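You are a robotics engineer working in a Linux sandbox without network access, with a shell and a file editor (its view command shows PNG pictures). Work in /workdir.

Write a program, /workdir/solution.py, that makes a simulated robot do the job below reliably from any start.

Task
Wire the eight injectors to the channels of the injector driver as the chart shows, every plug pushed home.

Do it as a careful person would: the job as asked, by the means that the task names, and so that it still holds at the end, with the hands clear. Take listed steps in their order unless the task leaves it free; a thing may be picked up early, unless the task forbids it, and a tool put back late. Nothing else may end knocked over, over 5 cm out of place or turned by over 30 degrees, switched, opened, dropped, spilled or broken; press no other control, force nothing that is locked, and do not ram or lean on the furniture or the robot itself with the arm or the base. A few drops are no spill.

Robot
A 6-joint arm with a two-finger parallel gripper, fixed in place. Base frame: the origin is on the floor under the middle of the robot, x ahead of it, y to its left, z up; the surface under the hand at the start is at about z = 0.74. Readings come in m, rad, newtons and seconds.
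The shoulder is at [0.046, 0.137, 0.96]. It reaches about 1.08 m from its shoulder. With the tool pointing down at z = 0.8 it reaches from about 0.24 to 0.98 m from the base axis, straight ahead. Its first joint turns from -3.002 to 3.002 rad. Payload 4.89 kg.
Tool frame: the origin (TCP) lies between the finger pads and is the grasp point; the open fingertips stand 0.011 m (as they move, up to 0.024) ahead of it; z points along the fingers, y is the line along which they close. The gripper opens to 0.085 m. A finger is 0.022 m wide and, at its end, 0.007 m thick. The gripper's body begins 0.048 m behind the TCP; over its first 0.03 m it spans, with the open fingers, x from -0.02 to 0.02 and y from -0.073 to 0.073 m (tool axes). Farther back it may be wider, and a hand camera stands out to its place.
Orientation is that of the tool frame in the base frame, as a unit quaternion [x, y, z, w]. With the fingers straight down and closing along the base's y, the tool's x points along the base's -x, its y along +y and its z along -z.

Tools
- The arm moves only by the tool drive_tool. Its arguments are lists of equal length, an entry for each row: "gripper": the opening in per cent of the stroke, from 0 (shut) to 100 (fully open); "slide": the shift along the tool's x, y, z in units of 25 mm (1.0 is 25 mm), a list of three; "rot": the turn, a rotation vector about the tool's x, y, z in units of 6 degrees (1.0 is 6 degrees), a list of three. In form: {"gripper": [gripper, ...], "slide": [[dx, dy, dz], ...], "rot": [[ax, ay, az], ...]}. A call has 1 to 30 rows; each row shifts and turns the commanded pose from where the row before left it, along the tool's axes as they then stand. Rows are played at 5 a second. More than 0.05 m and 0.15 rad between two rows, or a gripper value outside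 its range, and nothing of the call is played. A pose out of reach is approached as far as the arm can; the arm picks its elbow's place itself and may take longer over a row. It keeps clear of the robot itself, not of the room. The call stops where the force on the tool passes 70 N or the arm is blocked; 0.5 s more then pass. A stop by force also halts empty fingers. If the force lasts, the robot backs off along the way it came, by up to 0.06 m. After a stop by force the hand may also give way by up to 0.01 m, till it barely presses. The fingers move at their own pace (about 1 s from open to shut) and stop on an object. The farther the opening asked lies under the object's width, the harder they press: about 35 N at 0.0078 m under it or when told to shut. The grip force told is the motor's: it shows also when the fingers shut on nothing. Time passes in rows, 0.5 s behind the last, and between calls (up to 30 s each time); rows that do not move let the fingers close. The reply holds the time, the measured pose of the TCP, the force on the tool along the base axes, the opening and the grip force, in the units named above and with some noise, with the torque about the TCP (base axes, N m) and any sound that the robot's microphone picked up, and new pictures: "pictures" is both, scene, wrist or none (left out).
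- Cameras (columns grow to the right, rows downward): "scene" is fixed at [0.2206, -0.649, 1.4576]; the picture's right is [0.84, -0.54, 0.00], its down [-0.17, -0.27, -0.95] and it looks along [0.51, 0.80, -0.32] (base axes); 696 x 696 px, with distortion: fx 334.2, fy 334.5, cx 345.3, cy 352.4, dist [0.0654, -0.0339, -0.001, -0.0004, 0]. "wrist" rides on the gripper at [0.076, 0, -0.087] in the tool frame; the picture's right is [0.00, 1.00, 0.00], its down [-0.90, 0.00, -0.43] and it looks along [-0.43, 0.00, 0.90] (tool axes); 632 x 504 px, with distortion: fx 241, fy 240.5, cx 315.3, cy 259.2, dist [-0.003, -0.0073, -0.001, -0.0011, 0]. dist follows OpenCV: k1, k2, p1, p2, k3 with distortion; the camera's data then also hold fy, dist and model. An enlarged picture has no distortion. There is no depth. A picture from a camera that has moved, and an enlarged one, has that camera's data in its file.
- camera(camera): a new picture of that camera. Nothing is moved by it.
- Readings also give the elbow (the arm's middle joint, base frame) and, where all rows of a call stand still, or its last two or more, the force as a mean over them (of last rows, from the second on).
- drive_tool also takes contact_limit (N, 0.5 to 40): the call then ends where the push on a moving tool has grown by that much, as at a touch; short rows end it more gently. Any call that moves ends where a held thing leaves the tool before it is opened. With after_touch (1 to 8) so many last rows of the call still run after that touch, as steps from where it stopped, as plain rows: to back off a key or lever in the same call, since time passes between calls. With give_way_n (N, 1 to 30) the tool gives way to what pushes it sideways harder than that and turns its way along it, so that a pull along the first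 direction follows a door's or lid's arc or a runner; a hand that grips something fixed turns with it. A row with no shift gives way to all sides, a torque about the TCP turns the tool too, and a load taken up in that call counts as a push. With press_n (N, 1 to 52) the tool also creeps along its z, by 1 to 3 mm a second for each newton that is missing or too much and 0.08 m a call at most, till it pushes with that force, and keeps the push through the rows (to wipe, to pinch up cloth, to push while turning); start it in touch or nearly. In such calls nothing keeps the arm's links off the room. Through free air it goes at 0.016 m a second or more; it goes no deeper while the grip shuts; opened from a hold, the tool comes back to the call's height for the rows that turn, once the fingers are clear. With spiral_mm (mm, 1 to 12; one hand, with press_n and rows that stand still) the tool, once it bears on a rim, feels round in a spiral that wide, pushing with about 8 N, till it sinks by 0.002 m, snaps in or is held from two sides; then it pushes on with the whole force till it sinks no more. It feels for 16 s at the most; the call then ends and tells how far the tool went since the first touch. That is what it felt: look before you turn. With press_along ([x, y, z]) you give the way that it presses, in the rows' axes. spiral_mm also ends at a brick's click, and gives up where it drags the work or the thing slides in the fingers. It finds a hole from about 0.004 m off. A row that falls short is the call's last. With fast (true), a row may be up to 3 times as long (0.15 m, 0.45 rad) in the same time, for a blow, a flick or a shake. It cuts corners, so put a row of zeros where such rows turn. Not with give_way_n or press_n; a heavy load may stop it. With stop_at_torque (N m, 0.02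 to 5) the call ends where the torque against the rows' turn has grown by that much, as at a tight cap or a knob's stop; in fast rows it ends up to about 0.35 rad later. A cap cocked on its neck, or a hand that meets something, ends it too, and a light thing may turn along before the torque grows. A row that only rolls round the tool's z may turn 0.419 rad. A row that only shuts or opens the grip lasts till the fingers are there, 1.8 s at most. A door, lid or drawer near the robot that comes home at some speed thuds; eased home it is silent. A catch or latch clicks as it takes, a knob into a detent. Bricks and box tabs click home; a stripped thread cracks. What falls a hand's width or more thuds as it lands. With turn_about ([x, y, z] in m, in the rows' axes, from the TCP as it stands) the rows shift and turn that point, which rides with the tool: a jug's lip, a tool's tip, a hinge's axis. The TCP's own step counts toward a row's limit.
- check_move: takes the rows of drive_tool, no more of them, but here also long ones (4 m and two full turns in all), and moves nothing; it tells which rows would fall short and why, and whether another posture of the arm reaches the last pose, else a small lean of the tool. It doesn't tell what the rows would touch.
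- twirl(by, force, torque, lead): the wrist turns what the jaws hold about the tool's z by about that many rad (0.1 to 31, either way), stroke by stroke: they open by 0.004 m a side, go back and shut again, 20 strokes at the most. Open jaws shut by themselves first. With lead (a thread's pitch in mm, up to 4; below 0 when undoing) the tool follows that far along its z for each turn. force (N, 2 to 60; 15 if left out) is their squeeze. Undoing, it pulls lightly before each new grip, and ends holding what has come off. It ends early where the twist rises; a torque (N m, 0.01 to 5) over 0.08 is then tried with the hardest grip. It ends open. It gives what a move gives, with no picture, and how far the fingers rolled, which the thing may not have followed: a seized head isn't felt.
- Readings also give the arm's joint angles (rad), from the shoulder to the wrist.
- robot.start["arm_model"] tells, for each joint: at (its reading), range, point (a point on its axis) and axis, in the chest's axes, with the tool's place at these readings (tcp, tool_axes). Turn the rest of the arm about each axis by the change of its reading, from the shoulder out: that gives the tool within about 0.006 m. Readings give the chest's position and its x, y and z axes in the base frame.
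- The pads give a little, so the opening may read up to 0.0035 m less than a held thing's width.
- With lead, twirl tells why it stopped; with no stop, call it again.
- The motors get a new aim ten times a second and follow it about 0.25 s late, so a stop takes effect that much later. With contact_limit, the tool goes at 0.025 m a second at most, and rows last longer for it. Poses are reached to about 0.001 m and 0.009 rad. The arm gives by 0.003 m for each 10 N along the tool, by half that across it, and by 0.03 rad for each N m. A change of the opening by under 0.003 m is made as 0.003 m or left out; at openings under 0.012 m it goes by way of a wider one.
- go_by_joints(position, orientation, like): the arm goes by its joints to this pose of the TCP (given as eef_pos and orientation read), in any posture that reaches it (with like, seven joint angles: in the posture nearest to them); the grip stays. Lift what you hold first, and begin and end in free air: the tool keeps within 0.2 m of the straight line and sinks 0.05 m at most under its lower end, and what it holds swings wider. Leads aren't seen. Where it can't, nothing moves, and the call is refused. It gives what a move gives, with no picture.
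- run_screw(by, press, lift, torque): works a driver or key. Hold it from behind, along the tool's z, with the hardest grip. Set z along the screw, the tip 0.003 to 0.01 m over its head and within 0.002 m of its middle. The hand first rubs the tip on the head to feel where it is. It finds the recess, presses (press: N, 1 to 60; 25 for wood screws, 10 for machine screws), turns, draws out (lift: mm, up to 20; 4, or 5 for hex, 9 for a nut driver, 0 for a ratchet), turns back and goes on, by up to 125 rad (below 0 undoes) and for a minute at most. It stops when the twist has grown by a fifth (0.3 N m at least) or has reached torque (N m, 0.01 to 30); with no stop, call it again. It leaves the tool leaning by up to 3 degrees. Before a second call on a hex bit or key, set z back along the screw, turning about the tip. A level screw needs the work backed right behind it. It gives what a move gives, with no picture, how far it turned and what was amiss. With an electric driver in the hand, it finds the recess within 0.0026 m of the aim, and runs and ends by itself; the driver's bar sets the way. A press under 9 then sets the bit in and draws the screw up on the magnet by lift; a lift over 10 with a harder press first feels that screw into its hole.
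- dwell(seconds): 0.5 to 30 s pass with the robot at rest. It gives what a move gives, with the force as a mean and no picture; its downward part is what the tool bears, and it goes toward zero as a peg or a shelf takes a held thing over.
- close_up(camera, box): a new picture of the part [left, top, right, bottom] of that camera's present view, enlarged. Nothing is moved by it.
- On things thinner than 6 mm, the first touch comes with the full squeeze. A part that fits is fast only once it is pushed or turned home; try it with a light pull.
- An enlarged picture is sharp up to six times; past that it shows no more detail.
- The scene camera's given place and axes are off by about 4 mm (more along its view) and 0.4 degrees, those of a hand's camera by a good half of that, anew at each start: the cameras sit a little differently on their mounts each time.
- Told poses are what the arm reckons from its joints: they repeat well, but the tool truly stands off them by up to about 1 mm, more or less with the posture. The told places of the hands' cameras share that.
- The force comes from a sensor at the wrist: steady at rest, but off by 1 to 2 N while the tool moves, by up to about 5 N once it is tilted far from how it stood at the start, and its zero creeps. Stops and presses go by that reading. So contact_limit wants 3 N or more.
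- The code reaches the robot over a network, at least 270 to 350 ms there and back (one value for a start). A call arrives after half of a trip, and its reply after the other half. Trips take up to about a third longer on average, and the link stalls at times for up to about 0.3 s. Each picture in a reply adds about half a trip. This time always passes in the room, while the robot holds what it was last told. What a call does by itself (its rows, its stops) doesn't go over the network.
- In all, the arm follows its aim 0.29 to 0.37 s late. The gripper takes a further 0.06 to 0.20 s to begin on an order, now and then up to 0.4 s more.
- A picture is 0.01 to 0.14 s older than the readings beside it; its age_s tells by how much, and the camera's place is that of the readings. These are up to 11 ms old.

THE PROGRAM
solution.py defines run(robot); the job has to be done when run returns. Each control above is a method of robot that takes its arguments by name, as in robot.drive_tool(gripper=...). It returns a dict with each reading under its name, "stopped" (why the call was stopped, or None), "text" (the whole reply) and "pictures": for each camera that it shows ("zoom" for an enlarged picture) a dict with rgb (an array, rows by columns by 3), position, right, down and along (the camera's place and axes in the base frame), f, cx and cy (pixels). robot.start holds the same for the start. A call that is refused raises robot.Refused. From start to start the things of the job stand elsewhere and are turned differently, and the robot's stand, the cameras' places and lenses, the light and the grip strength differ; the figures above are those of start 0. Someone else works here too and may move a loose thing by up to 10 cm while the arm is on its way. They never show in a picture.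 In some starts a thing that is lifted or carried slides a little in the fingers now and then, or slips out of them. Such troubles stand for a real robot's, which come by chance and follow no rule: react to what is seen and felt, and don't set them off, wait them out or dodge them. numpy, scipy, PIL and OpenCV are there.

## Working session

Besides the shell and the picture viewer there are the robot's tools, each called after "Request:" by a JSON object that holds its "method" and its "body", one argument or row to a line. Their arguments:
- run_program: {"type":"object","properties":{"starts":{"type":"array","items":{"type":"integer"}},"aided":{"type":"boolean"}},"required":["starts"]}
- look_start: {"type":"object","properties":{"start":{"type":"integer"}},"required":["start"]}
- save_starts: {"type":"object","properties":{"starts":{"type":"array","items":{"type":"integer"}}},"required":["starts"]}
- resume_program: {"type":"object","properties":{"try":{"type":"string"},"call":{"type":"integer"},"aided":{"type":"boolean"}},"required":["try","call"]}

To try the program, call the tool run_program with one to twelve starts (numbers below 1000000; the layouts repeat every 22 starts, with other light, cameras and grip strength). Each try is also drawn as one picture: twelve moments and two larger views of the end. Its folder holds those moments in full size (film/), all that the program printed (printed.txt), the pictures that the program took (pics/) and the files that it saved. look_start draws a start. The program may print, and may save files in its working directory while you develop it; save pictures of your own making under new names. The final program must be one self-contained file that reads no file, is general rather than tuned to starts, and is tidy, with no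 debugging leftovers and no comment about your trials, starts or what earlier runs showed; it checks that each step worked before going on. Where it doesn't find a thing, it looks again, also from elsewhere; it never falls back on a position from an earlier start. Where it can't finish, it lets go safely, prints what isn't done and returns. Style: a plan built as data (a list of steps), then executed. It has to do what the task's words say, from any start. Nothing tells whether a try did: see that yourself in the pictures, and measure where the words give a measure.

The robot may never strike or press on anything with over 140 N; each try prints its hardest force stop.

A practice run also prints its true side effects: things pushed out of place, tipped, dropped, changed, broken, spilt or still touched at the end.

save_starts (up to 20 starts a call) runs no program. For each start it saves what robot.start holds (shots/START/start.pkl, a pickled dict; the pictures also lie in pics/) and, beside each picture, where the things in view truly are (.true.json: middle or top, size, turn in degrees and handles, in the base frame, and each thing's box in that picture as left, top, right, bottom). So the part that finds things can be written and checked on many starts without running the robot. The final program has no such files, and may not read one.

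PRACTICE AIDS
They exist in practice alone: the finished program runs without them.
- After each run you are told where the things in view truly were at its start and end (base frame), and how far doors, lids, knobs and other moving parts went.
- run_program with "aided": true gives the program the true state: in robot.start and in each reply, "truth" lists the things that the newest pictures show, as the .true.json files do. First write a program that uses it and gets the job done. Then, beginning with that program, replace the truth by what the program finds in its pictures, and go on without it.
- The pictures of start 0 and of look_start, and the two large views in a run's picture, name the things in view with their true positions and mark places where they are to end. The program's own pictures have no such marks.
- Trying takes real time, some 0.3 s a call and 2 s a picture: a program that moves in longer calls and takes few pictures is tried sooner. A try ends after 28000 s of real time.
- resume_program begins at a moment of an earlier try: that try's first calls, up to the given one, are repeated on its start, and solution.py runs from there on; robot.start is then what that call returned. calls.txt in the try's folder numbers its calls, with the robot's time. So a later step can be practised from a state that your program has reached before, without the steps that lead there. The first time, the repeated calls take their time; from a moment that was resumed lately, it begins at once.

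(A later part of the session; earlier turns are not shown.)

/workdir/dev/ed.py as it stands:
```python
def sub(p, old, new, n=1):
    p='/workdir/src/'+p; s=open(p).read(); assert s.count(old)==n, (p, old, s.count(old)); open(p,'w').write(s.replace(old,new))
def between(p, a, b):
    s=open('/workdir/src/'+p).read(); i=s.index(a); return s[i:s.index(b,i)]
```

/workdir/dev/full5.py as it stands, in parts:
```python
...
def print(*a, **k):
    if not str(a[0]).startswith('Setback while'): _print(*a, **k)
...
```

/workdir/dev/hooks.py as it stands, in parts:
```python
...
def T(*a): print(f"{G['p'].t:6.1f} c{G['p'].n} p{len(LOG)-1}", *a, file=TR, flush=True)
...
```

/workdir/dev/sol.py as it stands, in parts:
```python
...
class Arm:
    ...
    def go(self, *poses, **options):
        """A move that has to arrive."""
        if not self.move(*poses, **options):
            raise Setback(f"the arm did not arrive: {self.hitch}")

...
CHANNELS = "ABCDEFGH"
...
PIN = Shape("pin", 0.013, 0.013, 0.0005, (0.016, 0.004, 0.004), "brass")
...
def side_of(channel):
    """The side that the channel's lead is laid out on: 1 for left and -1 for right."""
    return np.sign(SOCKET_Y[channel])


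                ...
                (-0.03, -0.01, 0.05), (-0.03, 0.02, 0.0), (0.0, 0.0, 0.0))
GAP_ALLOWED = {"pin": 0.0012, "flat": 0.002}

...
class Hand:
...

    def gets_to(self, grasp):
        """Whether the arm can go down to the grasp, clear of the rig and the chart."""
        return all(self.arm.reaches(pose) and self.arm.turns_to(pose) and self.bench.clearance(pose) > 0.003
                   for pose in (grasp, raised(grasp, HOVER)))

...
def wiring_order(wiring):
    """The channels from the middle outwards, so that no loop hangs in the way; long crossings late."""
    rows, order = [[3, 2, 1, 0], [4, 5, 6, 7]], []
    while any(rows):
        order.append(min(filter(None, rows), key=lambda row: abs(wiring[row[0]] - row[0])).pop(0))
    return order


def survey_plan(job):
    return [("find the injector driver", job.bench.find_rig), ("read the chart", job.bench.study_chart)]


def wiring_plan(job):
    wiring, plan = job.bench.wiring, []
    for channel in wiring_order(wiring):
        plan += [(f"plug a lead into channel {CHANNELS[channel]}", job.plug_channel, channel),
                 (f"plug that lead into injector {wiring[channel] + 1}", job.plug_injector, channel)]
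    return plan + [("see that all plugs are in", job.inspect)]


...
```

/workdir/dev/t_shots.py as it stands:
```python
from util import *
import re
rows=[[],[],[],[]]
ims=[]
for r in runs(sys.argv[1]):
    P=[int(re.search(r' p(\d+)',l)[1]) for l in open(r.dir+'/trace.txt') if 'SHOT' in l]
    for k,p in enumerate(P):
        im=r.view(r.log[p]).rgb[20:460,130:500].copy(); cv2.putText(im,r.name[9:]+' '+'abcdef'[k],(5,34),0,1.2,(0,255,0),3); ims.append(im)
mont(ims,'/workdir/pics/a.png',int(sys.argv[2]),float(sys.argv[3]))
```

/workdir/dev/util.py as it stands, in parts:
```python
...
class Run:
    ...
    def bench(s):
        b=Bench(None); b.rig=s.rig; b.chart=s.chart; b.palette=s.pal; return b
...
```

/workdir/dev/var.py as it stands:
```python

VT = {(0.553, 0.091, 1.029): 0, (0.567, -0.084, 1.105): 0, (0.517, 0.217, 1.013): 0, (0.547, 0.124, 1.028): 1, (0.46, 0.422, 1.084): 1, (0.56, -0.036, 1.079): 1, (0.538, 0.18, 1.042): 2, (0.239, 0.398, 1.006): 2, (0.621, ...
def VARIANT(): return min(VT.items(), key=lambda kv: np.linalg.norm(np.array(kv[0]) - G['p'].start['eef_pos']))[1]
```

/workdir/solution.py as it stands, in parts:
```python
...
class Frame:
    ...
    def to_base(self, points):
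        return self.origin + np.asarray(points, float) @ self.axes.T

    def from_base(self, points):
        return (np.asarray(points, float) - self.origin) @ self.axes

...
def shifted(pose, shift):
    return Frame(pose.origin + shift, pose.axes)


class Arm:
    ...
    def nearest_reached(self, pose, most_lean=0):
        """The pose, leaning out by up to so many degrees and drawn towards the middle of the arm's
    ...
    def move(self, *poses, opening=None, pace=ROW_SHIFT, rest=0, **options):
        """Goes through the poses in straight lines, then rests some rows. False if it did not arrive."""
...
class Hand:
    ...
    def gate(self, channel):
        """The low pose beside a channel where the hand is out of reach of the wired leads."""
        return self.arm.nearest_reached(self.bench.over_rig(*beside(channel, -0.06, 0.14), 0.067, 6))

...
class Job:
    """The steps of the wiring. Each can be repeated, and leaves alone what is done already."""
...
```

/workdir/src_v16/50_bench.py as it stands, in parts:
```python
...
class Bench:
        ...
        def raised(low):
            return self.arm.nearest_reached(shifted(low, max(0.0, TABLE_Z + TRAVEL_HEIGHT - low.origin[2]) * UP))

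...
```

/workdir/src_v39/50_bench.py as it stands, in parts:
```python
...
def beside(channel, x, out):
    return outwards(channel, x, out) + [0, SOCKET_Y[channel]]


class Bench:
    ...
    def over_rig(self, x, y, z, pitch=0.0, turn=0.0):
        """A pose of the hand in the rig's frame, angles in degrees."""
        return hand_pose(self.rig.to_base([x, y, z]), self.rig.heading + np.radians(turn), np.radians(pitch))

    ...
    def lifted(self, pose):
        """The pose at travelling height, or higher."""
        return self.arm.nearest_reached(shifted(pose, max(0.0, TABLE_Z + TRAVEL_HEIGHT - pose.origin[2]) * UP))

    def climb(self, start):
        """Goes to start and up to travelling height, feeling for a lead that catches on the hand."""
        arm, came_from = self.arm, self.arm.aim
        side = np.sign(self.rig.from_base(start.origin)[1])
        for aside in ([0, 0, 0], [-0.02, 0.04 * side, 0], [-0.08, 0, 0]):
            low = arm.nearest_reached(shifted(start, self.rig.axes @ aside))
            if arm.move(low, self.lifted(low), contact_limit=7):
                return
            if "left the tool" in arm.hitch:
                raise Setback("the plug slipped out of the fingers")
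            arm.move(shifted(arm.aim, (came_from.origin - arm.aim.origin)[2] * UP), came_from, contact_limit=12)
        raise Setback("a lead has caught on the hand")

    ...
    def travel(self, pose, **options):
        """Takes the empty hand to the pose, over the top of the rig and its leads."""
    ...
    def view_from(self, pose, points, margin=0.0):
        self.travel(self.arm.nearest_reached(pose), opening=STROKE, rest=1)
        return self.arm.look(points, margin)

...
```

```bash
cd /workdir
cd dev && python3 - <<'EOF'
from ed import *
old = between('50_bench.py', '    def climb(self, start):', '            if arm.move(low, self.lifted(low)')
new = '''    def climb(self, start):
        """Goes to start and up to travelling height; takes another way up if a lead catches on the hand."""
        arm, came_from = self.arm, self.arm.aim
        side = np.sign(self.rig.from_base(start.origin)[1])
        for pose, x, out in ((start, 0, 0), (start, -0.02, 0.04), (start, -0.08, 0),
                             (came_from, 0, 0), (came_from, -0.03, -0.05)):
            low = arm.nearest_reached(shifted(pose, self.rig.axes @ [x, out * side, 0]))
'''
sub('50_bench.py', old, new)
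EOF
cat > exp_c.py <<'EOF'

CURVES = [
 [((-0.06, 0.13, 0.041), (-0.06, 0, 0.041), (-0.06, 0, 0.068), (-0.06, -0.07, 0.068))],
 [((-0.045, 0.13, 0.041), (-0.045, 0, 0.041), (-0.03, 0, 0.068), (-0.03, -0.07, 0.068))],
 [((-0.06, 0.13, 0.041), (-0.06, 0, 0.041), (-0.06, 0, 0.068), (-0.06, -0.07, 0.068)), ((-0.022, 0.11, 0.07), (-0.022, -0.05, 0.07))],
 [((-0.06, 0.13, 0.03), (-0.06, 0, 0.03), (-0.06, 0, 0.068), (-0.06, -0.07, 0.068), (-0.025, -0.05, 0.07))]]
def shot(job):
    b = job.bench; b.view_from(b.over_rig(-0.1, 0.05, 0.3, 20), b.rig.to_base([-0.02, 0.05, 0.08]), 0.13); T('SHOT')
def comb(job):
    b, arm = job.bench, job.arm
    for k, curve in enumerate(CURVES[VARIANT()]):
        P = [b.over_rig(*beside(2, x, out), z, 6) for x, out, z in curve]
        if k == 0: b.travel(raised(P[0], 0.026), opening=0.014)
        arm.move(*P, contact_limit=8, rest=3)
        arm.move(job.hand.gate(2), contact_limit=8)
def wiring_plan(job): return [('a', job.plug_channel, 3), ('b', job.plug_injector, 3), ('a', job.plug_channel, 4), ('b', job.plug_injector, 4),
    ('s', lambda: shot(job)), ('c', lambda: comb(job)), ('s', lambda: shot(job)), ('a', job.plug_channel, 2), ('s', lambda: shot(job))]
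ROUNDS = 1
Job.report = lambda self: None
EOF
cd .. && dev/build.sh dev/hooks.py dev/full5.py dev/var.py dev/exp_c.py && sed -n '/def climb/,/raise Setback("a lead/p' solution.py
```

```text
    def climb(self, start):
        """Goes to start and up to travelling height; takes another way up if a lead catches on the hand."""
        arm, came_from = self.arm, self.arm.aim
        side = np.sign(self.rig.from_base(start.origin)[1])
        for pose, x, out in ((start, 0, 0), (start, -0.02, 0.04), (start, -0.08, 0),
                             (came_from, 0, 0), (came_from, -0.03, -0.05)):
            low = arm.nearest_reached(shifted(pose, self.rig.axes @ [x, out * side, 0]))
            if arm.move(low, self.lifted(low), contact_limit=7):
                return
            if "left the tool" in arm.hitch:
                raise Setback("the plug slipped out of the fingers")
            arm.move(shifted(arm.aim, (came_from.origin - arm.aim.origin)[2] * UP), came_from, contact_limit=12)
        raise Setback("a lead has caught on the hand")
```

Request:
{"method": "run_program", "body": {
  "starts": [3,4,6,113,114,116,135,136,138,157,158,160],
  "aided": true
}}

```text
start 3: the program ran to its end; ended at 349 s after 177 calls; force stops 0; side effects: none; picture: runs/042_start3/film.png
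truly, at the start (base frame, m): red injector lead middle [0.366, 0.379, 0.744]; red pin plug middle [0.449, 0.298, 0.746], turned -103.0 degrees; red flat plug middle [0.455, 0.34, 0.746], turned -103.0 degrees; blue injector lead middle [0.28, 0.456, 0.743]; blue pin plug middle [0.342, 0.36, 0.746], turned -137.0 degrees; blue flat plug middle [0.37, 0.391, 0.746], turned -137.0 degrees; yellow injector lead middle [0.389, 0.623, 0.743]; yellow pin plug middle [0.432, 0.518, 0.746], turned -147.0 degrees; yellow flat plug middle [0.466, 0.544, 0.746], turned -147.0 degrees; green injector lead middle [0.482, 0.71, 0.743]; green pin plug middle [0.498, 0.598, 0.746], turned -161.0 degrees; green flat plug middle [0.537, 0.614, 0.746], turned -161.0 degrees; white injector lead middle [0.686, -0.046, 0.743]; white pin plug middle [0.617, 0.045, 0.746], turned 26.0 degrees; white flat plug middle [0.656, 0.061, 0.746], turned 26.0 degrees; orange injector lead middle [0.835, -0.052, 0.743]
truly, at the end (base frame, m): red injector lead middle [0.52, 0.283, 0.808]; red pin plug middle [0.58, 0.273, 0.77], turned -45.0 degrees; red flat plug middle [0.609, 0.367, 0.886], turned -45.0 degrees; blue injector lead middle [0.424, 0.254, 0.749]; blue pin plug middle [0.547, 0.305, 0.77], turned -45.0 degrees; blue flat plug middle [0.39, 0.384, 0.746], turned -3.0 degrees; yellow injector lead middle [0.389, 0.623, 0.743]; yellow pin plug middle [0.432, 0.518, 0.746], turned -147.0 degrees; yellow flat plug middle [0.466, 0.544, 0.746], turned -147.0 degrees; green injector lead middle [0.482, 0.71, 0.743]; green pin plug middle [0.498, 0.598, 0.746], turned -161.0 degrees; green flat plug middle [0.537, 0.614, 0.746], turned -161.0 degrees; white injector lead middle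 [0.556, 0.228, 0.848]; white pin plug middle [0.612, 0.24, 0.77], turned -45.0 degrees; white flat plug middle [0.642, 0.334, 0.886], turned -45.0 degrees; orange injector lead middle [0.835, -0.052, 0.743]
snaps; 5; pops; 0; thuds; 0

start 4: the program ran to its end; ended at 327 s after 160 calls; force stops 0; side effects: none; picture: runs/042_start4/film.png
truly, at the start (base frame, m): red injector lead middle [0.253, 0.358, 0.743]; red pin plug middle [0.356, 0.312, 0.746], turned -103.0 degrees; red flat plug middle [0.363, 0.353, 0.746], turned -104.0 degrees; blue injector lead middle [0.312, 0.543, 0.743]; blue pin plug middle [0.383, 0.454, 0.746], turned -131.0 degrees; blue flat plug middle [0.408, 0.488, 0.746], turned -131.0 degrees; yellow injector lead middle [0.347, 0.631, 0.743]; yellow pin plug middle [0.417, 0.544, 0.746], turned -133.0 degrees; yellow flat plug middle [0.436, 0.567, 0.746], turned -135.0 degrees; green injector lead middle [0.376, 0.696, 0.743]; green pin plug middle [0.468, 0.631, 0.746], turned -116.0 degrees; green flat plug middle [0.483, 0.667, 0.746], turned -115.0 degrees; white injector lead middle [0.817, -0.019, 0.744]; white pin plug middle [0.704, 0.003, 0.746], turned 70.0 degrees; white flat plug middle [0.724, 0.036, 0.746], turned 70.0 degrees; orange injector lead middle [0.708, 0.031, 0.747]
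truly, at the end (base frame, m): red injector lead middle [0.495, 0.301, 0.841]; red pin plug middle [0.544, 0.308, 0.77], turned -45.0 degrees; red flat plug middle [0.573, 0.402, 0.886], turned -45.0 degrees; blue injector lead middle [0.364, 0.328, 0.747]; blue pin plug middle [0.512, 0.341, 0.77], turned -45.0 degrees; blue flat plug middle [0.277, 0.469, 0.746], turned 23.0 degrees; yellow injector lead middle [0.347, 0.631, 0.743]; yellow pin plug middle [0.417, 0.544, 0.746], turned -133.0 degrees; yellow flat plug middle [0.436, 0.567, 0.746], turned -135.0 degrees; green injector lead middle [0.376, 0.696, 0.743]; green pin plug middle [0.468, 0.631, 0.746], turned -116.0 degrees; green flat plug middle [0.483, 0.667, 0.746], turned -115.0 degrees; white injector lead middle [0.819, -0.02, 0.744]; white pin plug middle [0.707, 0.002, 0.746], turned 70.0 degrees; white flat plug middle [0.724, 0.036, 0.746], turned 70.0 degrees; orange injector lead middle [0.528, 0.251, 0.841]
snaps; 5; pops; 0; thuds; 0

start 6: the program ran to its end; ended at 341 s after 157 calls; force stops 0; side effects: none; picture: runs/042_start6/film.png
truly, at the start (base frame, m): red injector lead middle [0.226, 0.431, 0.743]; red pin plug middle [0.335, 0.399, 0.746], turned -96.0 degrees; red flat plug middle [0.336, 0.441, 0.746], turned -96.0 degrees; blue injector lead middle [0.272, 0.666, 0.743]; blue pin plug middle [0.339, 0.574, 0.746], turned -133.0 degrees; blue flat plug middle [0.366, 0.607, 0.746], turned -133.0 degrees; yellow injector lead middle [0.359, 0.7, 0.743]; yellow pin plug middle [0.426, 0.608, 0.746], turned -133.0 degrees; yellow flat plug middle [0.453, 0.641, 0.746], turned -133.0 degrees; green injector lead middle [0.413, 0.795, 0.743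]; green pin plug middle [0.476, 0.701, 0.746], turned -135.0 degrees; green flat plug middle [0.504, 0.732, 0.746], turned -135.0 degrees; white injector lead middle [0.693, 0.16, 0.743]; white pin plug middle [0.604, 0.213, 0.746], turned 67.0 degrees; white flat plug middle [0.623, 0.25, 0.746], turned 66.0 degrees; orange injector lead middle [0.795, 0.15, 0.743]
truly, at the end (base frame, m): red injector lead middle [0.49, 0.362, 0.837]; red pin plug middle [0.544, 0.379, 0.77], turned -45.0 degrees; red flat plug middle [0.574, 0.473, 0.886], turned -45.0 degrees; blue injector lead middle [0.364, 0.403, 0.747]; blue pin plug middle [0.512, 0.411, 0.77], turned -45.0 degrees; blue flat plug middle [0.282, 0.547, 0.746], turned 19.0 degrees; yellow injector lead middle [0.359, 0.7, 0.743]; yellow pin plug middle [0.426, 0.608, 0.746], turned -133.0 degrees; yellow flat plug middle [0.453, 0.641, 0.746], turned -133.0 degrees; green injector lead middle [0.413, 0.795, 0.743]; green pin plug middle [0.476, 0.701, 0.746], turned -135.0 degrees; green flat plug middle [0.504, 0.732, 0.746], turned -135.0 degrees; white injector lead middle [0.694, 0.16, 0.743]; white pin plug middle [0.604, 0.213, 0.746], turned 67.0 degrees; white flat plug middle [0.623, 0.25, 0.746], turned 66.0 degrees; orange injector lead middle [0.538, 0.315, 0.842]
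snaps; 5; pops; 0; thuds; 0

start 113: the program ran to its end; ended at 344 s after 178 calls; force stops 0; side effects: none; picture: runs/042_start113/film.png
truly, at the start (base frame, m): red injector lead middle [0.366, 0.379, 0.744]; red pin plug middle [0.449, 0.298, 0.746], turned -103.0 degrees; red flat plug middle [0.455, 0.34, 0.746], turned -103.0 degrees; blue injector lead middle [0.28, 0.456, 0.743]; blue pin plug middle [0.342, 0.36, 0.746], turned -137.0 degrees; blue flat plug middle [0.37, 0.391, 0.746], turned -137.0 degrees; yellow injector lead middle [0.389, 0.623, 0.743]; yellow pin plug middle [0.432, 0.518, 0.746], turned -147.0 degrees; yellow flat plug middle [0.466, 0.544, 0.746], turned -147.0 degrees; green injector lead middle [0.482, 0.71, 0.743]; green pin plug middle [0.498, 0.598, 0.746], turned -161.0 degrees; green flat plug middle [0.537, 0.614, 0.746], turned -161.0 degrees; white injector lead middle [0.686, -0.046, 0.743]; white pin plug middle [0.617, 0.045, 0.746], turned 26.0 degrees; white flat plug middle [0.656, 0.061, 0.746], turned 26.0 degrees; orange injector lead middle [0.835, -0.052, 0.743]
truly, at the end (base frame, m): red injector lead middle [0.53, 0.289, 0.787]; red pin plug middle [0.58, 0.273, 0.77], turned -45.0 degrees; red flat plug middle [0.609, 0.366, 0.885], turned -43.0 degrees; blue injector lead middle [0.425, 0.254, 0.749]; blue pin plug middle [0.547, 0.305, 0.77], turned -45.0 degrees; blue flat plug middle [0.391, 0.385, 0.746], turned -3.0 degrees; yellow injector lead middle [0.389, 0.623, 0.743]; yellow pin plug middle [0.432, 0.518, 0.746], turned -147.0 degrees; yellow flat plug middle [0.466, 0.544, 0.746], turned -147.0 degrees; green injector lead middle [0.482, 0.71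, 0.743]; green pin plug middle [0.498, 0.598, 0.746], turned -161.0 degrees; green flat plug middle [0.537, 0.614, 0.746], turned -161.0 degrees; white injector lead middle [0.562, 0.221, 0.851]; white pin plug middle [0.612, 0.24, 0.77], turned -45.0 degrees; white flat plug middle [0.642, 0.334, 0.886], turned -44.0 degrees; orange injector lead middle [0.835, -0.052, 0.743]
snaps; 5; pops; 0; thuds; 0; chan D p16: the red pin plug has shifted in the fingers

start 114: the program ran to its end; ended at 355 s after 158 calls; force stops 0; side effects: none; picture: runs/042_start114/film.png
truly, at the start (base frame, m): red injector lead middle [0.253, 0.358, 0.743]; red pin plug middle [0.356, 0.312, 0.746], turned -103.0 degrees; red flat plug middle [0.363, 0.353, 0.746], turned -104.0 degrees; blue injector lead middle [0.312, 0.543, 0.743]; blue pin plug middle [0.383, 0.454, 0.746], turned -131.0 degrees; blue flat plug middle [0.408, 0.488, 0.746], turned -131.0 degrees; yellow injector lead middle [0.347, 0.631, 0.743]; yellow pin plug middle [0.417, 0.544, 0.746], turned -133.0 degrees; yellow flat plug middle [0.436, 0.567, 0.746], turned -135.0 degrees; green injector lead middle [0.376, 0.696, 0.743]; green pin plug middle [0.468, 0.631, 0.746], turned -116.0 degrees; green flat plug middle [0.483, 0.667, 0.746], turned -115.0 degrees; white injector lead middle [0.817, -0.019, 0.744]; white pin plug middle [0.704, 0.003, 0.746], turned 70.0 degrees; white flat plug middle [0.724, 0.036, 0.746], turned 70.0 degrees; orange injector lead middle [0.708, 0.031, 0.747]
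truly, at the end (base frame, m): red injector lead middle [0.487, 0.288, 0.837]; red pin plug middle [0.544, 0.308, 0.77], turned -45.0 degrees; red flat plug middle [0.574, 0.402, 0.886], turned -45.0 degrees; blue injector lead middle [0.364, 0.325, 0.748]; blue pin plug middle [0.512, 0.341, 0.77], turned -45.0 degrees; blue flat plug middle [0.276, 0.465, 0.746], turned 22.0 degrees; yellow injector lead middle [0.347, 0.631, 0.743]; yellow pin plug middle [0.417, 0.544, 0.746], turned -133.0 degrees; yellow flat plug middle [0.436, 0.567, 0.746], turned -135.0 degrees; green injector lead middle [0.376, 0.696, 0.743]; green pin plug middle [0.468, 0.631, 0.746], turned -116.0 degrees; green flat plug middle [0.483, 0.667, 0.746], turned -115.0 degrees; white injector lead middle [0.817, -0.019, 0.744]; white pin plug middle [0.704, 0.003, 0.746], turned 70.0 degrees; white flat plug middle [0.724, 0.036, 0.746], turned 70.0 degrees; orange injector lead middle [0.543, 0.242, 0.838]
snaps; 5; pops; 0; thuds; 0

start 116: the program ran to its end; ended at 346 s after 160 calls; force stops 0; side effects: none; picture: runs/042_start116/film.png
truly, at the start (base frame, m): red injector lead middle [0.226, 0.431, 0.743]; red pin plug middle [0.335, 0.399, 0.746], turned -96.0 degrees; red flat plug middle [0.336, 0.441, 0.746], turned -96.0 degrees; blue injector lead middle [0.272, 0.666, 0.743]; blue pin plug middle [0.339, 0.574, 0.746], turned -133.0 degrees; blue flat plug middle [0.366, 0.607, 0.746], turned -133.0 degrees; yellow injector lead middle [0.359, 0.7, 0.743]; yellow pin plug middle [0.426, 0.608, 0.746], turned -133.0 degrees; yellow flat plug middle [0.453, 0.641, 0.746], turned -133.0 degrees; green injector lead middle [0.413, 0.795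, 0.743]; green pin plug middle [0.476, 0.701, 0.746], turned -135.0 degrees; green flat plug middle [0.504, 0.732, 0.746], turned -135.0 degrees; white injector lead middle [0.693, 0.16, 0.743]; white pin plug middle [0.604, 0.213, 0.746], turned 67.0 degrees; white flat plug middle [0.623, 0.25, 0.746], turned 66.0 degrees; orange injector lead middle [0.795, 0.15, 0.743]
truly, at the end (base frame, m): red injector lead middle [0.487, 0.359, 0.838]; red pin plug middle [0.544, 0.379, 0.77], turned -45.0 degrees; red flat plug middle [0.574, 0.473, 0.886], turned -44.0 degrees; blue injector lead middle [0.362, 0.406, 0.747]; blue pin plug middle [0.512, 0.412, 0.77], turned -46.0 degrees; blue flat plug middle [0.276, 0.551, 0.746], turned 21.0 degrees; yellow injector lead middle [0.359, 0.7, 0.743]; yellow pin plug middle [0.426, 0.608, 0.746], turned -133.0 degrees; yellow flat plug middle [0.453, 0.641, 0.746], turned -133.0 degrees; green injector lead middle [0.413, 0.795, 0.743]; green pin plug middle [0.476, 0.701, 0.746], turned -135.0 degrees; green flat plug middle [0.504, 0.732, 0.746], turned -135.0 degrees; white injector lead middle [0.693, 0.16, 0.743]; white pin plug middle [0.604, 0.213, 0.746], turned 67.0 degrees; white flat plug middle [0.623, 0.25, 0.746], turned 66.0 degrees; orange injector lead middle [0.536, 0.318, 0.845]
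snaps; 5; pops; 0; thuds; 0

start 135: the program ran to its end; ended at 358 s after 160 calls; force stops 0; side effects: none; picture: runs/042_start135/film.png
truly, at the start (base frame, m): red injector lead middle [0.366, 0.379, 0.744]; red pin plug middle [0.449, 0.298, 0.746], turned -103.0 degrees; red flat plug middle [0.455, 0.34, 0.746], turned -103.0 degrees; blue injector lead middle [0.28, 0.456, 0.743]; blue pin plug middle [0.342, 0.36, 0.746], turned -137.0 degrees; blue flat plug middle [0.37, 0.391, 0.746], turned -137.0 degrees; yellow injector lead middle [0.389, 0.623, 0.743]; yellow pin plug middle [0.432, 0.518, 0.746], turned -147.0 degrees; yellow flat plug middle [0.466, 0.544, 0.746], turned -147.0 degrees; green injector lead middle [0.482, 0.71, 0.743]; green pin plug middle [0.498, 0.598, 0.746], turned -161.0 degrees; green flat plug middle [0.537, 0.614, 0.746], turned -161.0 degrees; white injector lead middle [0.686, -0.046, 0.743]; white pin plug middle [0.617, 0.045, 0.746], turned 26.0 degrees; white flat plug middle [0.656, 0.061, 0.746], turned 26.0 degrees; orange injector lead middle [0.835, -0.052, 0.743]
truly, at the end (base frame, m): red injector lead middle [0.521, 0.267, 0.805]; red pin plug middle [0.58, 0.273, 0.77], turned -45.0 degrees; red flat plug middle [0.609, 0.367, 0.886], turned -44.0 degrees; blue injector lead middle [0.424, 0.254, 0.749]; blue pin plug middle [0.547, 0.305, 0.77], turned -45.0 degrees; blue flat plug middle [0.39, 0.384, 0.746], turned -2.0 degrees; yellow injector lead middle [0.389, 0.623, 0.743]; yellow pin plug middle [0.432, 0.518, 0.746], turned -147.0 degrees; yellow flat plug middle [0.466, 0.544, 0.746], turned -147.0 degrees; green injector lead middle [0.482, 0.71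, 0.743]; green pin plug middle [0.498, 0.598, 0.746], turned -161.0 degrees; green flat plug middle [0.537, 0.614, 0.746], turned -161.0 degrees; white injector lead middle [0.571, 0.212, 0.845]; white pin plug middle [0.612, 0.24, 0.77], turned -45.0 degrees; white flat plug middle [0.641, 0.334, 0.886], turned -44.0 degrees; orange injector lead middle [0.835, -0.052, 0.743]
snaps; 5; pops; 0; thuds; 0

start 136: the program ran to its end; ended at 368 s after 162 calls; force stops 0; side effects: none; picture: runs/042_start136/film.png
truly, at the start (base frame, m): red injector lead middle [0.253, 0.358, 0.743]; red pin plug middle [0.356, 0.312, 0.746], turned -103.0 degrees; red flat plug middle [0.363, 0.353, 0.746], turned -104.0 degrees; blue injector lead middle [0.312, 0.543, 0.743]; blue pin plug middle [0.383, 0.454, 0.746], turned -131.0 degrees; blue flat plug middle [0.408, 0.488, 0.746], turned -131.0 degrees; yellow injector lead middle [0.347, 0.631, 0.743]; yellow pin plug middle [0.417, 0.544, 0.746], turned -133.0 degrees; yellow flat plug middle [0.436, 0.567, 0.746], turned -135.0 degrees; green injector lead middle [0.376, 0.696, 0.743]; green pin plug middle [0.468, 0.631, 0.746], turned -116.0 degrees; green flat plug middle [0.483, 0.667, 0.746], turned -115.0 degrees; white injector lead middle [0.817, -0.019, 0.744]; white pin plug middle [0.704, 0.003, 0.746], turned 70.0 degrees; white flat plug middle [0.724, 0.036, 0.746], turned 70.0 degrees; orange injector lead middle [0.708, 0.031, 0.747]
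truly, at the end (base frame, m): red injector lead middle [0.493, 0.288, 0.839]; red pin plug middle [0.544, 0.308, 0.77], turned -45.0 degrees; red flat plug middle [0.574, 0.402, 0.886], turned -45.0 degrees; blue injector lead middle [0.364, 0.326, 0.748]; blue pin plug middle [0.512, 0.341, 0.77], turned -45.0 degrees; blue flat plug middle [0.274, 0.465, 0.746], turned 23.0 degrees; yellow injector lead middle [0.347, 0.631, 0.743]; yellow pin plug middle [0.417, 0.544, 0.746], turned -133.0 degrees; yellow flat plug middle [0.436, 0.567, 0.746], turned -135.0 degrees; green injector lead middle [0.376, 0.696, 0.743]; green pin plug middle [0.468, 0.631, 0.746], turned -116.0 degrees; green flat plug middle [0.483, 0.667, 0.746], turned -115.0 degrees; white injector lead middle [0.817, -0.019, 0.744]; white pin plug middle [0.704, 0.003, 0.746], turned 70.0 degrees; white flat plug middle [0.724, 0.036, 0.746], turned 70.0 degrees; orange injector lead middle [0.541, 0.243, 0.838]
snaps; 5; pops; 0; thuds; 0

start 138: the program ran to its end; ended at 355 s after 165 calls; force stops 0; side effects: none; picture: runs/042_start138/film.png
truly, at the start (base frame, m): red injector lead middle [0.226, 0.431, 0.743]; red pin plug middle [0.335, 0.399, 0.746], turned -96.0 degrees; red flat plug middle [0.336, 0.441, 0.746], turned -96.0 degrees; blue injector lead middle [0.272, 0.666, 0.743]; blue pin plug middle [0.339, 0.574, 0.746], turned -133.0 degrees; blue flat plug middle [0.366, 0.607, 0.746], turned -133.0 degrees; yellow injector lead middle [0.359, 0.7, 0.743]; yellow pin plug middle [0.426, 0.608, 0.746], turned -133.0 degrees; yellow flat plug middle [0.453, 0.641, 0.746], turned -133.0 degrees; green injector lead middle [0.413, 0.795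, 0.743]; green pin plug middle [0.476, 0.701, 0.746], turned -135.0 degrees; green flat plug middle [0.504, 0.732, 0.746], turned -135.0 degrees; white injector lead middle [0.693, 0.16, 0.743]; white pin plug middle [0.604, 0.213, 0.746], turned 67.0 degrees; white flat plug middle [0.623, 0.25, 0.746], turned 66.0 degrees; orange injector lead middle [0.795, 0.15, 0.743]
truly, at the end (base frame, m): red injector lead middle [0.494, 0.36, 0.839]; red pin plug middle [0.544, 0.379, 0.77], turned -45.0 degrees; red flat plug middle [0.573, 0.473, 0.886], turned -45.0 degrees; blue injector lead middle [0.365, 0.4, 0.748]; blue pin plug middle [0.512, 0.411, 0.77], turned -45.0 degrees; blue flat plug middle [0.28, 0.542, 0.746], turned 22.0 degrees; yellow injector lead middle [0.359, 0.7, 0.743]; yellow pin plug middle [0.426, 0.608, 0.746], turned -133.0 degrees; yellow flat plug middle [0.453, 0.641, 0.746], turned -133.0 degrees; green injector lead middle [0.413, 0.795, 0.743]; green pin plug middle [0.476, 0.701, 0.746], turned -135.0 degrees; green flat plug middle [0.504, 0.732, 0.746], turned -135.0 degrees; white injector lead middle [0.693, 0.16, 0.743]; white pin plug middle [0.604, 0.213, 0.746], turned 67.0 degrees; white flat plug middle [0.624, 0.25, 0.746], turned 65.0 degrees; orange injector lead middle [0.545, 0.313, 0.841]
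snaps; 5; pops; 0; thuds; 0

start 157: the program ran to its end; ended at 475 s after 215 calls; force stops 0; side effects: none; picture: runs/042_start157/film.png
truly, at the start (base frame, m): red injector lead middle [0.366, 0.379, 0.744]; red pin plug middle [0.449, 0.298, 0.746], turned -103.0 degrees; red flat plug middle [0.455, 0.34, 0.746], turned -103.0 degrees; blue injector lead middle [0.28, 0.456, 0.743]; blue pin plug middle [0.342, 0.36, 0.746], turned -137.0 degrees; blue flat plug middle [0.37, 0.391, 0.746], turned -137.0 degrees; yellow injector lead middle [0.389, 0.623, 0.743]; yellow pin plug middle [0.432, 0.518, 0.746], turned -147.0 degrees; yellow flat plug middle [0.466, 0.544, 0.746], turned -147.0 degrees; green injector lead middle [0.482, 0.71, 0.743]; green pin plug middle [0.498, 0.598, 0.746], turned -161.0 degrees; green flat plug middle [0.537, 0.614, 0.746], turned -161.0 degrees; white injector lead middle [0.686, -0.046, 0.743]; white pin plug middle [0.617, 0.045, 0.746], turned 26.0 degrees; white flat plug middle [0.656, 0.061, 0.746], turned 26.0 degrees; orange injector lead middle [0.835, -0.052, 0.743]
truly, at the end (base frame, m): red injector lead middle [0.552, 0.297, 0.81]; red pin plug middle [0.58, 0.273, 0.77], turned -45.0 degrees; red flat plug middle [0.609, 0.367, 0.886], turned -45.0 degrees; blue injector lead middle [0.439, 0.232, 0.749]; blue pin plug middle [0.547, 0.305, 0.77], turned -45.0 degrees; blue flat plug middle [0.416, 0.35, 0.746], turned -10.0 degrees; yellow injector lead middle [0.389, 0.623, 0.743]; yellow pin plug middle [0.432, 0.518, 0.746], turned -147.0 degrees; yellow flat plug middle [0.466, 0.544, 0.746], turned -147.0 degrees; green injector lead middle [0.482, 0.71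, 0.743]; green pin plug middle [0.498, 0.598, 0.746], turned -161.0 degrees; green flat plug middle [0.537, 0.614, 0.746], turned -161.0 degrees; white injector lead middle [0.563, 0.22, 0.849]; white pin plug middle [0.612, 0.24, 0.77], turned -45.0 degrees; white flat plug middle [0.641, 0.334, 0.886], turned -45.0 degrees; orange injector lead middle [0.835, -0.052, 0.743]
snaps; 7; pops; 2; thuds; 0; inje D p24: the fingers do not get at the red flat plug; chan C p61: the blue pin plug stands off its socket; chan C p65: the blue pin plug stands off its socket

start 158: the program ran to its end; ended at 349 s after 160 calls; force stops 0; side effects: none; picture: runs/042_start158/film.png
truly, at the start (base frame, m): red injector lead middle [0.253, 0.358, 0.743]; red pin plug middle [0.356, 0.312, 0.746], turned -103.0 degrees; red flat plug middle [0.363, 0.353, 0.746], turned -104.0 degrees; blue injector lead middle [0.312, 0.543, 0.743]; blue pin plug middle [0.383, 0.454, 0.746], turned -131.0 degrees; blue flat plug middle [0.408, 0.488, 0.746], turned -131.0 degrees; yellow injector lead middle [0.347, 0.631, 0.743]; yellow pin plug middle [0.417, 0.544, 0.746], turned -133.0 degrees; yellow flat plug middle [0.436, 0.567, 0.746], turned -135.0 degrees; green injector lead middle [0.376, 0.696, 0.743]; green pin plug middle [0.468, 0.631, 0.746], turned -116.0 degrees; green flat plug middle [0.483, 0.667, 0.746], turned -115.0 degrees; white injector lead middle [0.817, -0.019, 0.744]; white pin plug middle [0.704, 0.003, 0.746], turned 70.0 degrees; white flat plug middle [0.724, 0.036, 0.746], turned 70.0 degrees; orange injector lead middle [0.708, 0.031, 0.747]
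truly, at the end (base frame, m): red injector lead middle [0.495, 0.283, 0.839]; red pin plug middle [0.544, 0.308, 0.77], turned -45.0 degrees; red flat plug middle [0.573, 0.402, 0.886], turned -45.0 degrees; blue injector lead middle [0.365, 0.328, 0.747]; blue pin plug middle [0.512, 0.341, 0.77], turned -45.0 degrees; blue flat plug middle [0.279, 0.47, 0.746], turned 22.0 degrees; yellow injector lead middle [0.347, 0.631, 0.743]; yellow pin plug middle [0.417, 0.544, 0.746], turned -133.0 degrees; yellow flat plug middle [0.436, 0.567, 0.746], turned -135.0 degrees; green injector lead middle [0.376, 0.696, 0.743]; green pin plug middle [0.468, 0.631, 0.746], turned -116.0 degrees; green flat plug middle [0.483, 0.667, 0.746], turned -115.0 degrees; white injector lead middle [0.817, -0.021, 0.744]; white pin plug middle [0.705, 0.002, 0.746], turned 66.0 degrees; white flat plug middle [0.724, 0.036, 0.746], turned 71.0 degrees; orange injector lead middle [0.534, 0.247, 0.841]
snaps; 5; pops; 0; thuds; 0

start 160: the program ran to its end; ended at 326 s after 159 calls; force stops 0; side effects: none; picture: runs/042_start160/film.png
truly, at the start (base frame, m): red injector lead middle [0.226, 0.431, 0.743]; red pin plug middle [0.335, 0.399, 0.746], turned -96.0 degrees; red flat plug middle [0.336, 0.441, 0.746], turned -96.0 degrees; blue injector lead middle [0.272, 0.666, 0.743]; blue pin plug middle [0.339, 0.574, 0.746], turned -133.0 degrees; blue flat plug middle [0.366, 0.607, 0.746], turned -133.0 degrees; yellow injector lead middle [0.359, 0.7, 0.743]; yellow pin plug middle [0.426, 0.608, 0.746], turned -133.0 degrees; yellow flat plug middle [0.453, 0.641, 0.746], turned -133.0 degrees; green injector lead middle [0.413, 0.795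, 0.743]; green pin plug middle [0.476, 0.701, 0.746], turned -135.0 degrees; green flat plug middle [0.504, 0.732, 0.746], turned -135.0 degrees; white injector lead middle [0.693, 0.16, 0.743]; white pin plug middle [0.604, 0.213, 0.746], turned 67.0 degrees; white flat plug middle [0.623, 0.25, 0.746], turned 66.0 degrees; orange injector lead middle [0.795, 0.15, 0.743]
truly, at the end (base frame, m): red injector lead middle [0.501, 0.356, 0.845]; red pin plug middle [0.544, 0.379, 0.77], turned -45.0 degrees; red flat plug middle [0.573, 0.473, 0.886], turned -45.0 degrees; blue injector lead middle [0.365, 0.398, 0.748]; blue pin plug middle [0.512, 0.411, 0.77], turned -45.0 degrees; blue flat plug middle [0.282, 0.54, 0.746], turned 22.0 degrees; yellow injector lead middle [0.359, 0.7, 0.743]; yellow pin plug middle [0.426, 0.608, 0.746], turned -133.0 degrees; yellow flat plug middle [0.453, 0.641, 0.746], turned -133.0 degrees; green injector lead middle [0.413, 0.795, 0.743]; green pin plug middle [0.476, 0.701, 0.746], turned -135.0 degrees; green flat plug middle [0.504, 0.732, 0.746], turned -135.0 degrees; white injector lead middle [0.693, 0.16, 0.743]; white pin plug middle [0.604, 0.213, 0.746], turned 67.0 degrees; white flat plug middle [0.623, 0.25, 0.746], turned 66.0 degrees; orange injector lead middle [0.537, 0.317, 0.844]
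snaps; 5; pops; 0; thuds; 0
```

```bash
cd /workdir/dev && python3 t_shots.py '042_*' 9 0.45; cd ..; for k in 3 113 135 157 4 114 136 158; do echo $k; grep -h "mv comb" runs/042_start$k/trace.txt | cut -c18-100 | sed -n '2~2p'; done
```

```text
3
  mv comb [-60, 0, 69] 0 F [0.4, 1.7, -0.1] w 13.5 
113
  mv comb [-30, -1, 70] 0 F [1.7, 2.3, 1.3] w 15.2 
135
  mv comb [-60, -1, 68] 0 F [-0.7, 0.3, 0.5] w 14.4 
  mv comb [-22, 19, 70] 0 F [-0.6, 0.7, 0.3] w 14.4 
157
  mv comb [-25, 19, 70] 0 F [-0.6, -0.1, 0.0] w 13.9 
4
  mv comb [-60, -1, 68] 0 F [-0.2, 0.7, -0.4] w 13.6 
114
  mv comb [-30, -1, 68] 0 F [0.4, 0.7, -0.2] w 14.0 
136
  mv comb [-60, -1, 68] 0 F [0.3, 0.0, -0.6] w 13.9 
  mv comb [-22, 19, 71] 0 F [0.2, 0.0, -0.7] w 13.9 
158
  mv comb [-25, 19, 71] 0 F [-0.5, 0.1, 0.0] w 13.6 
```

View /workdir/pics/a.png

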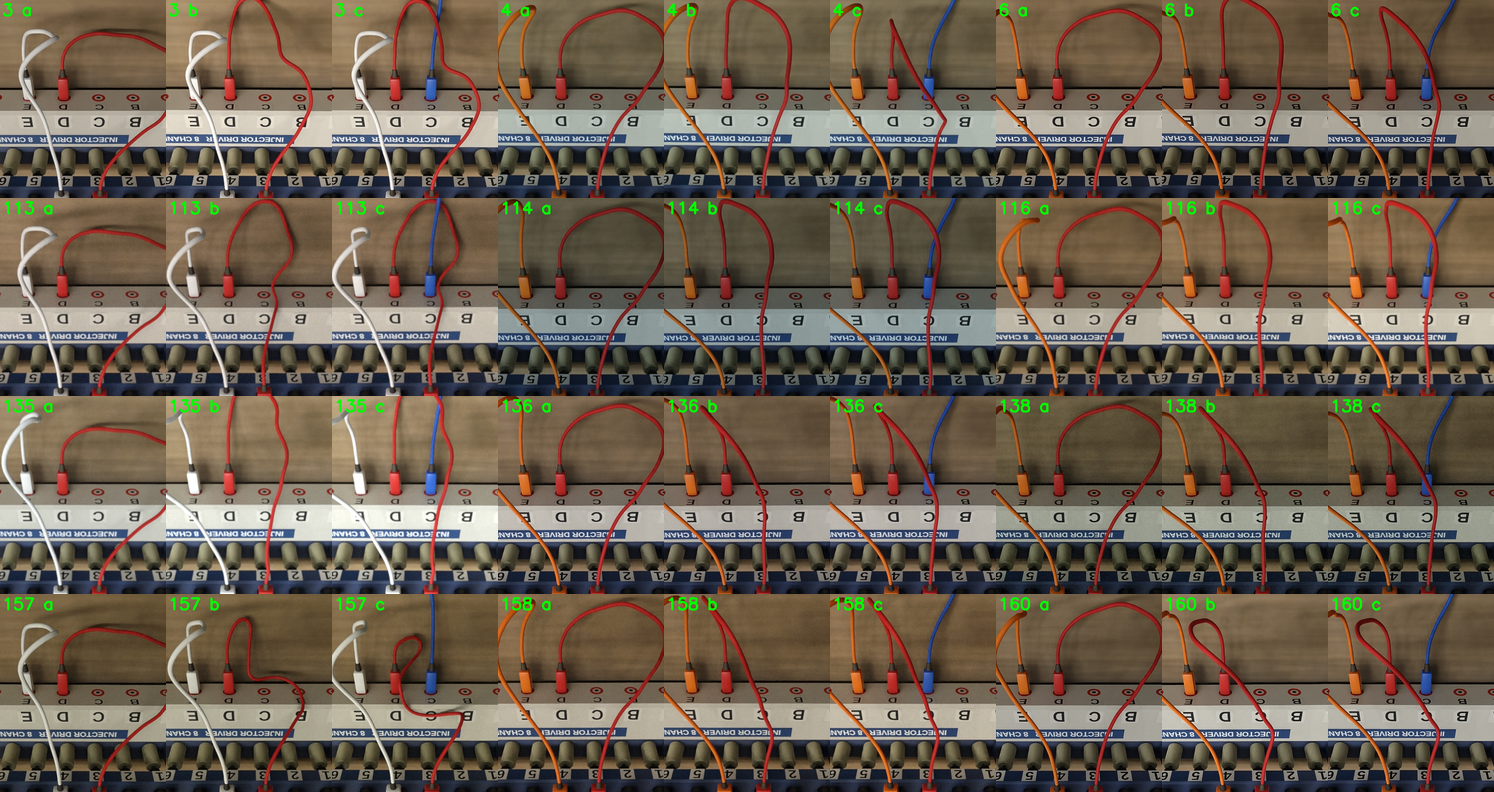

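```bash
cd /workdir/dev && python3 - <<'EOF'
from ed import *
sub('60_skills.py', 'GAP_ALLOWED = ', '''COMBING_STROKES = (((-0.06, 0.13, 0.041), (-0.06, 0.0, 0.041), (-0.06, 0.0, 0.068), (-0.06, -0.07, 0.068)),
                   ((-0.022, 0.11, 0.07), (-0.022, -0.05, 0.07)))
GAP_ALLOWED = ''')
sub('60_skills.py', '''    def gets_to(self, grasp):''', '''    def comb(self, channel):
        """Sweeps the empty fingers in past the channel, low and then along the driver's top edge, so that
        a wired lead that sags before the socket is stood up."""
        arm, gate = self.arm, self.gate(channel)
        self.bench.travel(gate, opening=PIN.width)
        for stroke in COMBING_STROKES:
            poses = [self.bench.over_rig(*beside(channel, x, out), z, 6) for x, out, z in stroke]
            arm.move(*map(arm.nearest_reached, poses), contact_limit=8, rest=3)
            arm.go(gate, contact_limit=8)

    def gets_to(self, grasp):''')
sub('70_job.py', '''def survey_plan(job):''', '''def is_overhung(channel, wiring, wired):
    """Whether the lead next to the channel may sag before it, its injector not drawing it away."""
    neighbour = channel + int(side_of(channel))
    return neighbour in wired and side_of(channel) * (neighbour - wiring[neighbour]) >= 0


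def survey_plan(job):''')
old = between('70_job.py', 'def wiring_plan(job):', '    return plan + [')
sub('70_job.py', old, '''def wiring_plan(job):
    wiring, plan = job.bench.wiring, []
    order = wiring_order(wiring)
    for turn, channel in enumerate(order):
        if is_overhung(channel, wiring, order[:turn]) and ("pin", channel) not in job.bench.seated:
            plan.append((f"clear the way to channel {CHANNELS[channel]}", job.hand.comb, channel))
        plan += [(f"plug a lead into channel {CHANNELS[channel]}", job.plug_channel, channel),
                 (f"plug that lead into injector {wiring[channel] + 1}", job.plug_injector, channel)]
''')
EOF
cd .. && dev/build.sh dev/hooks.py dev/full5.py && cd dev && python3 -c "
from sol import *
w=[0,1,6,2,3,4,5,7]; o=wiring_order(w)
print([(CHANNELS[c], is_overhung(c,w,o[:t])) for t,c in enumerate(o)])"; awk 'length>120{print FILENAME": "FNR}' ../src/*.py; python3 -c "print([(k,k%22) for k in range(170,210)])"
```

```text
[('D', False), ('E', np.False_), ('F', np.False_), ('G', np.False_), ('H', np.False_), ('C', np.True_), ('B', np.False_), ('A', np.True_)]
[(170, 16), (171, 17), (172, 18), (173, 19), (174, 20), (175, 21), (176, 0), (177, 1), (178, 2), (179, 3), (180, 4), (181, 5), (182, 6), (183, 7), (184, 8), (185, 9), (186, 10), (187, 11), (188, 12), (189, 13), (190, 14), (191, 15), (192, 16), (193, 17), (194, 18), (195, 19), (196, 20), (197, 21), (198, 0), (199, 1), (200, 2), (201, 3), (202, 4), (203, 5), (204, 6), (205, 7), (206, 8), (207, 9), (208, 10), (209, 11)]
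```

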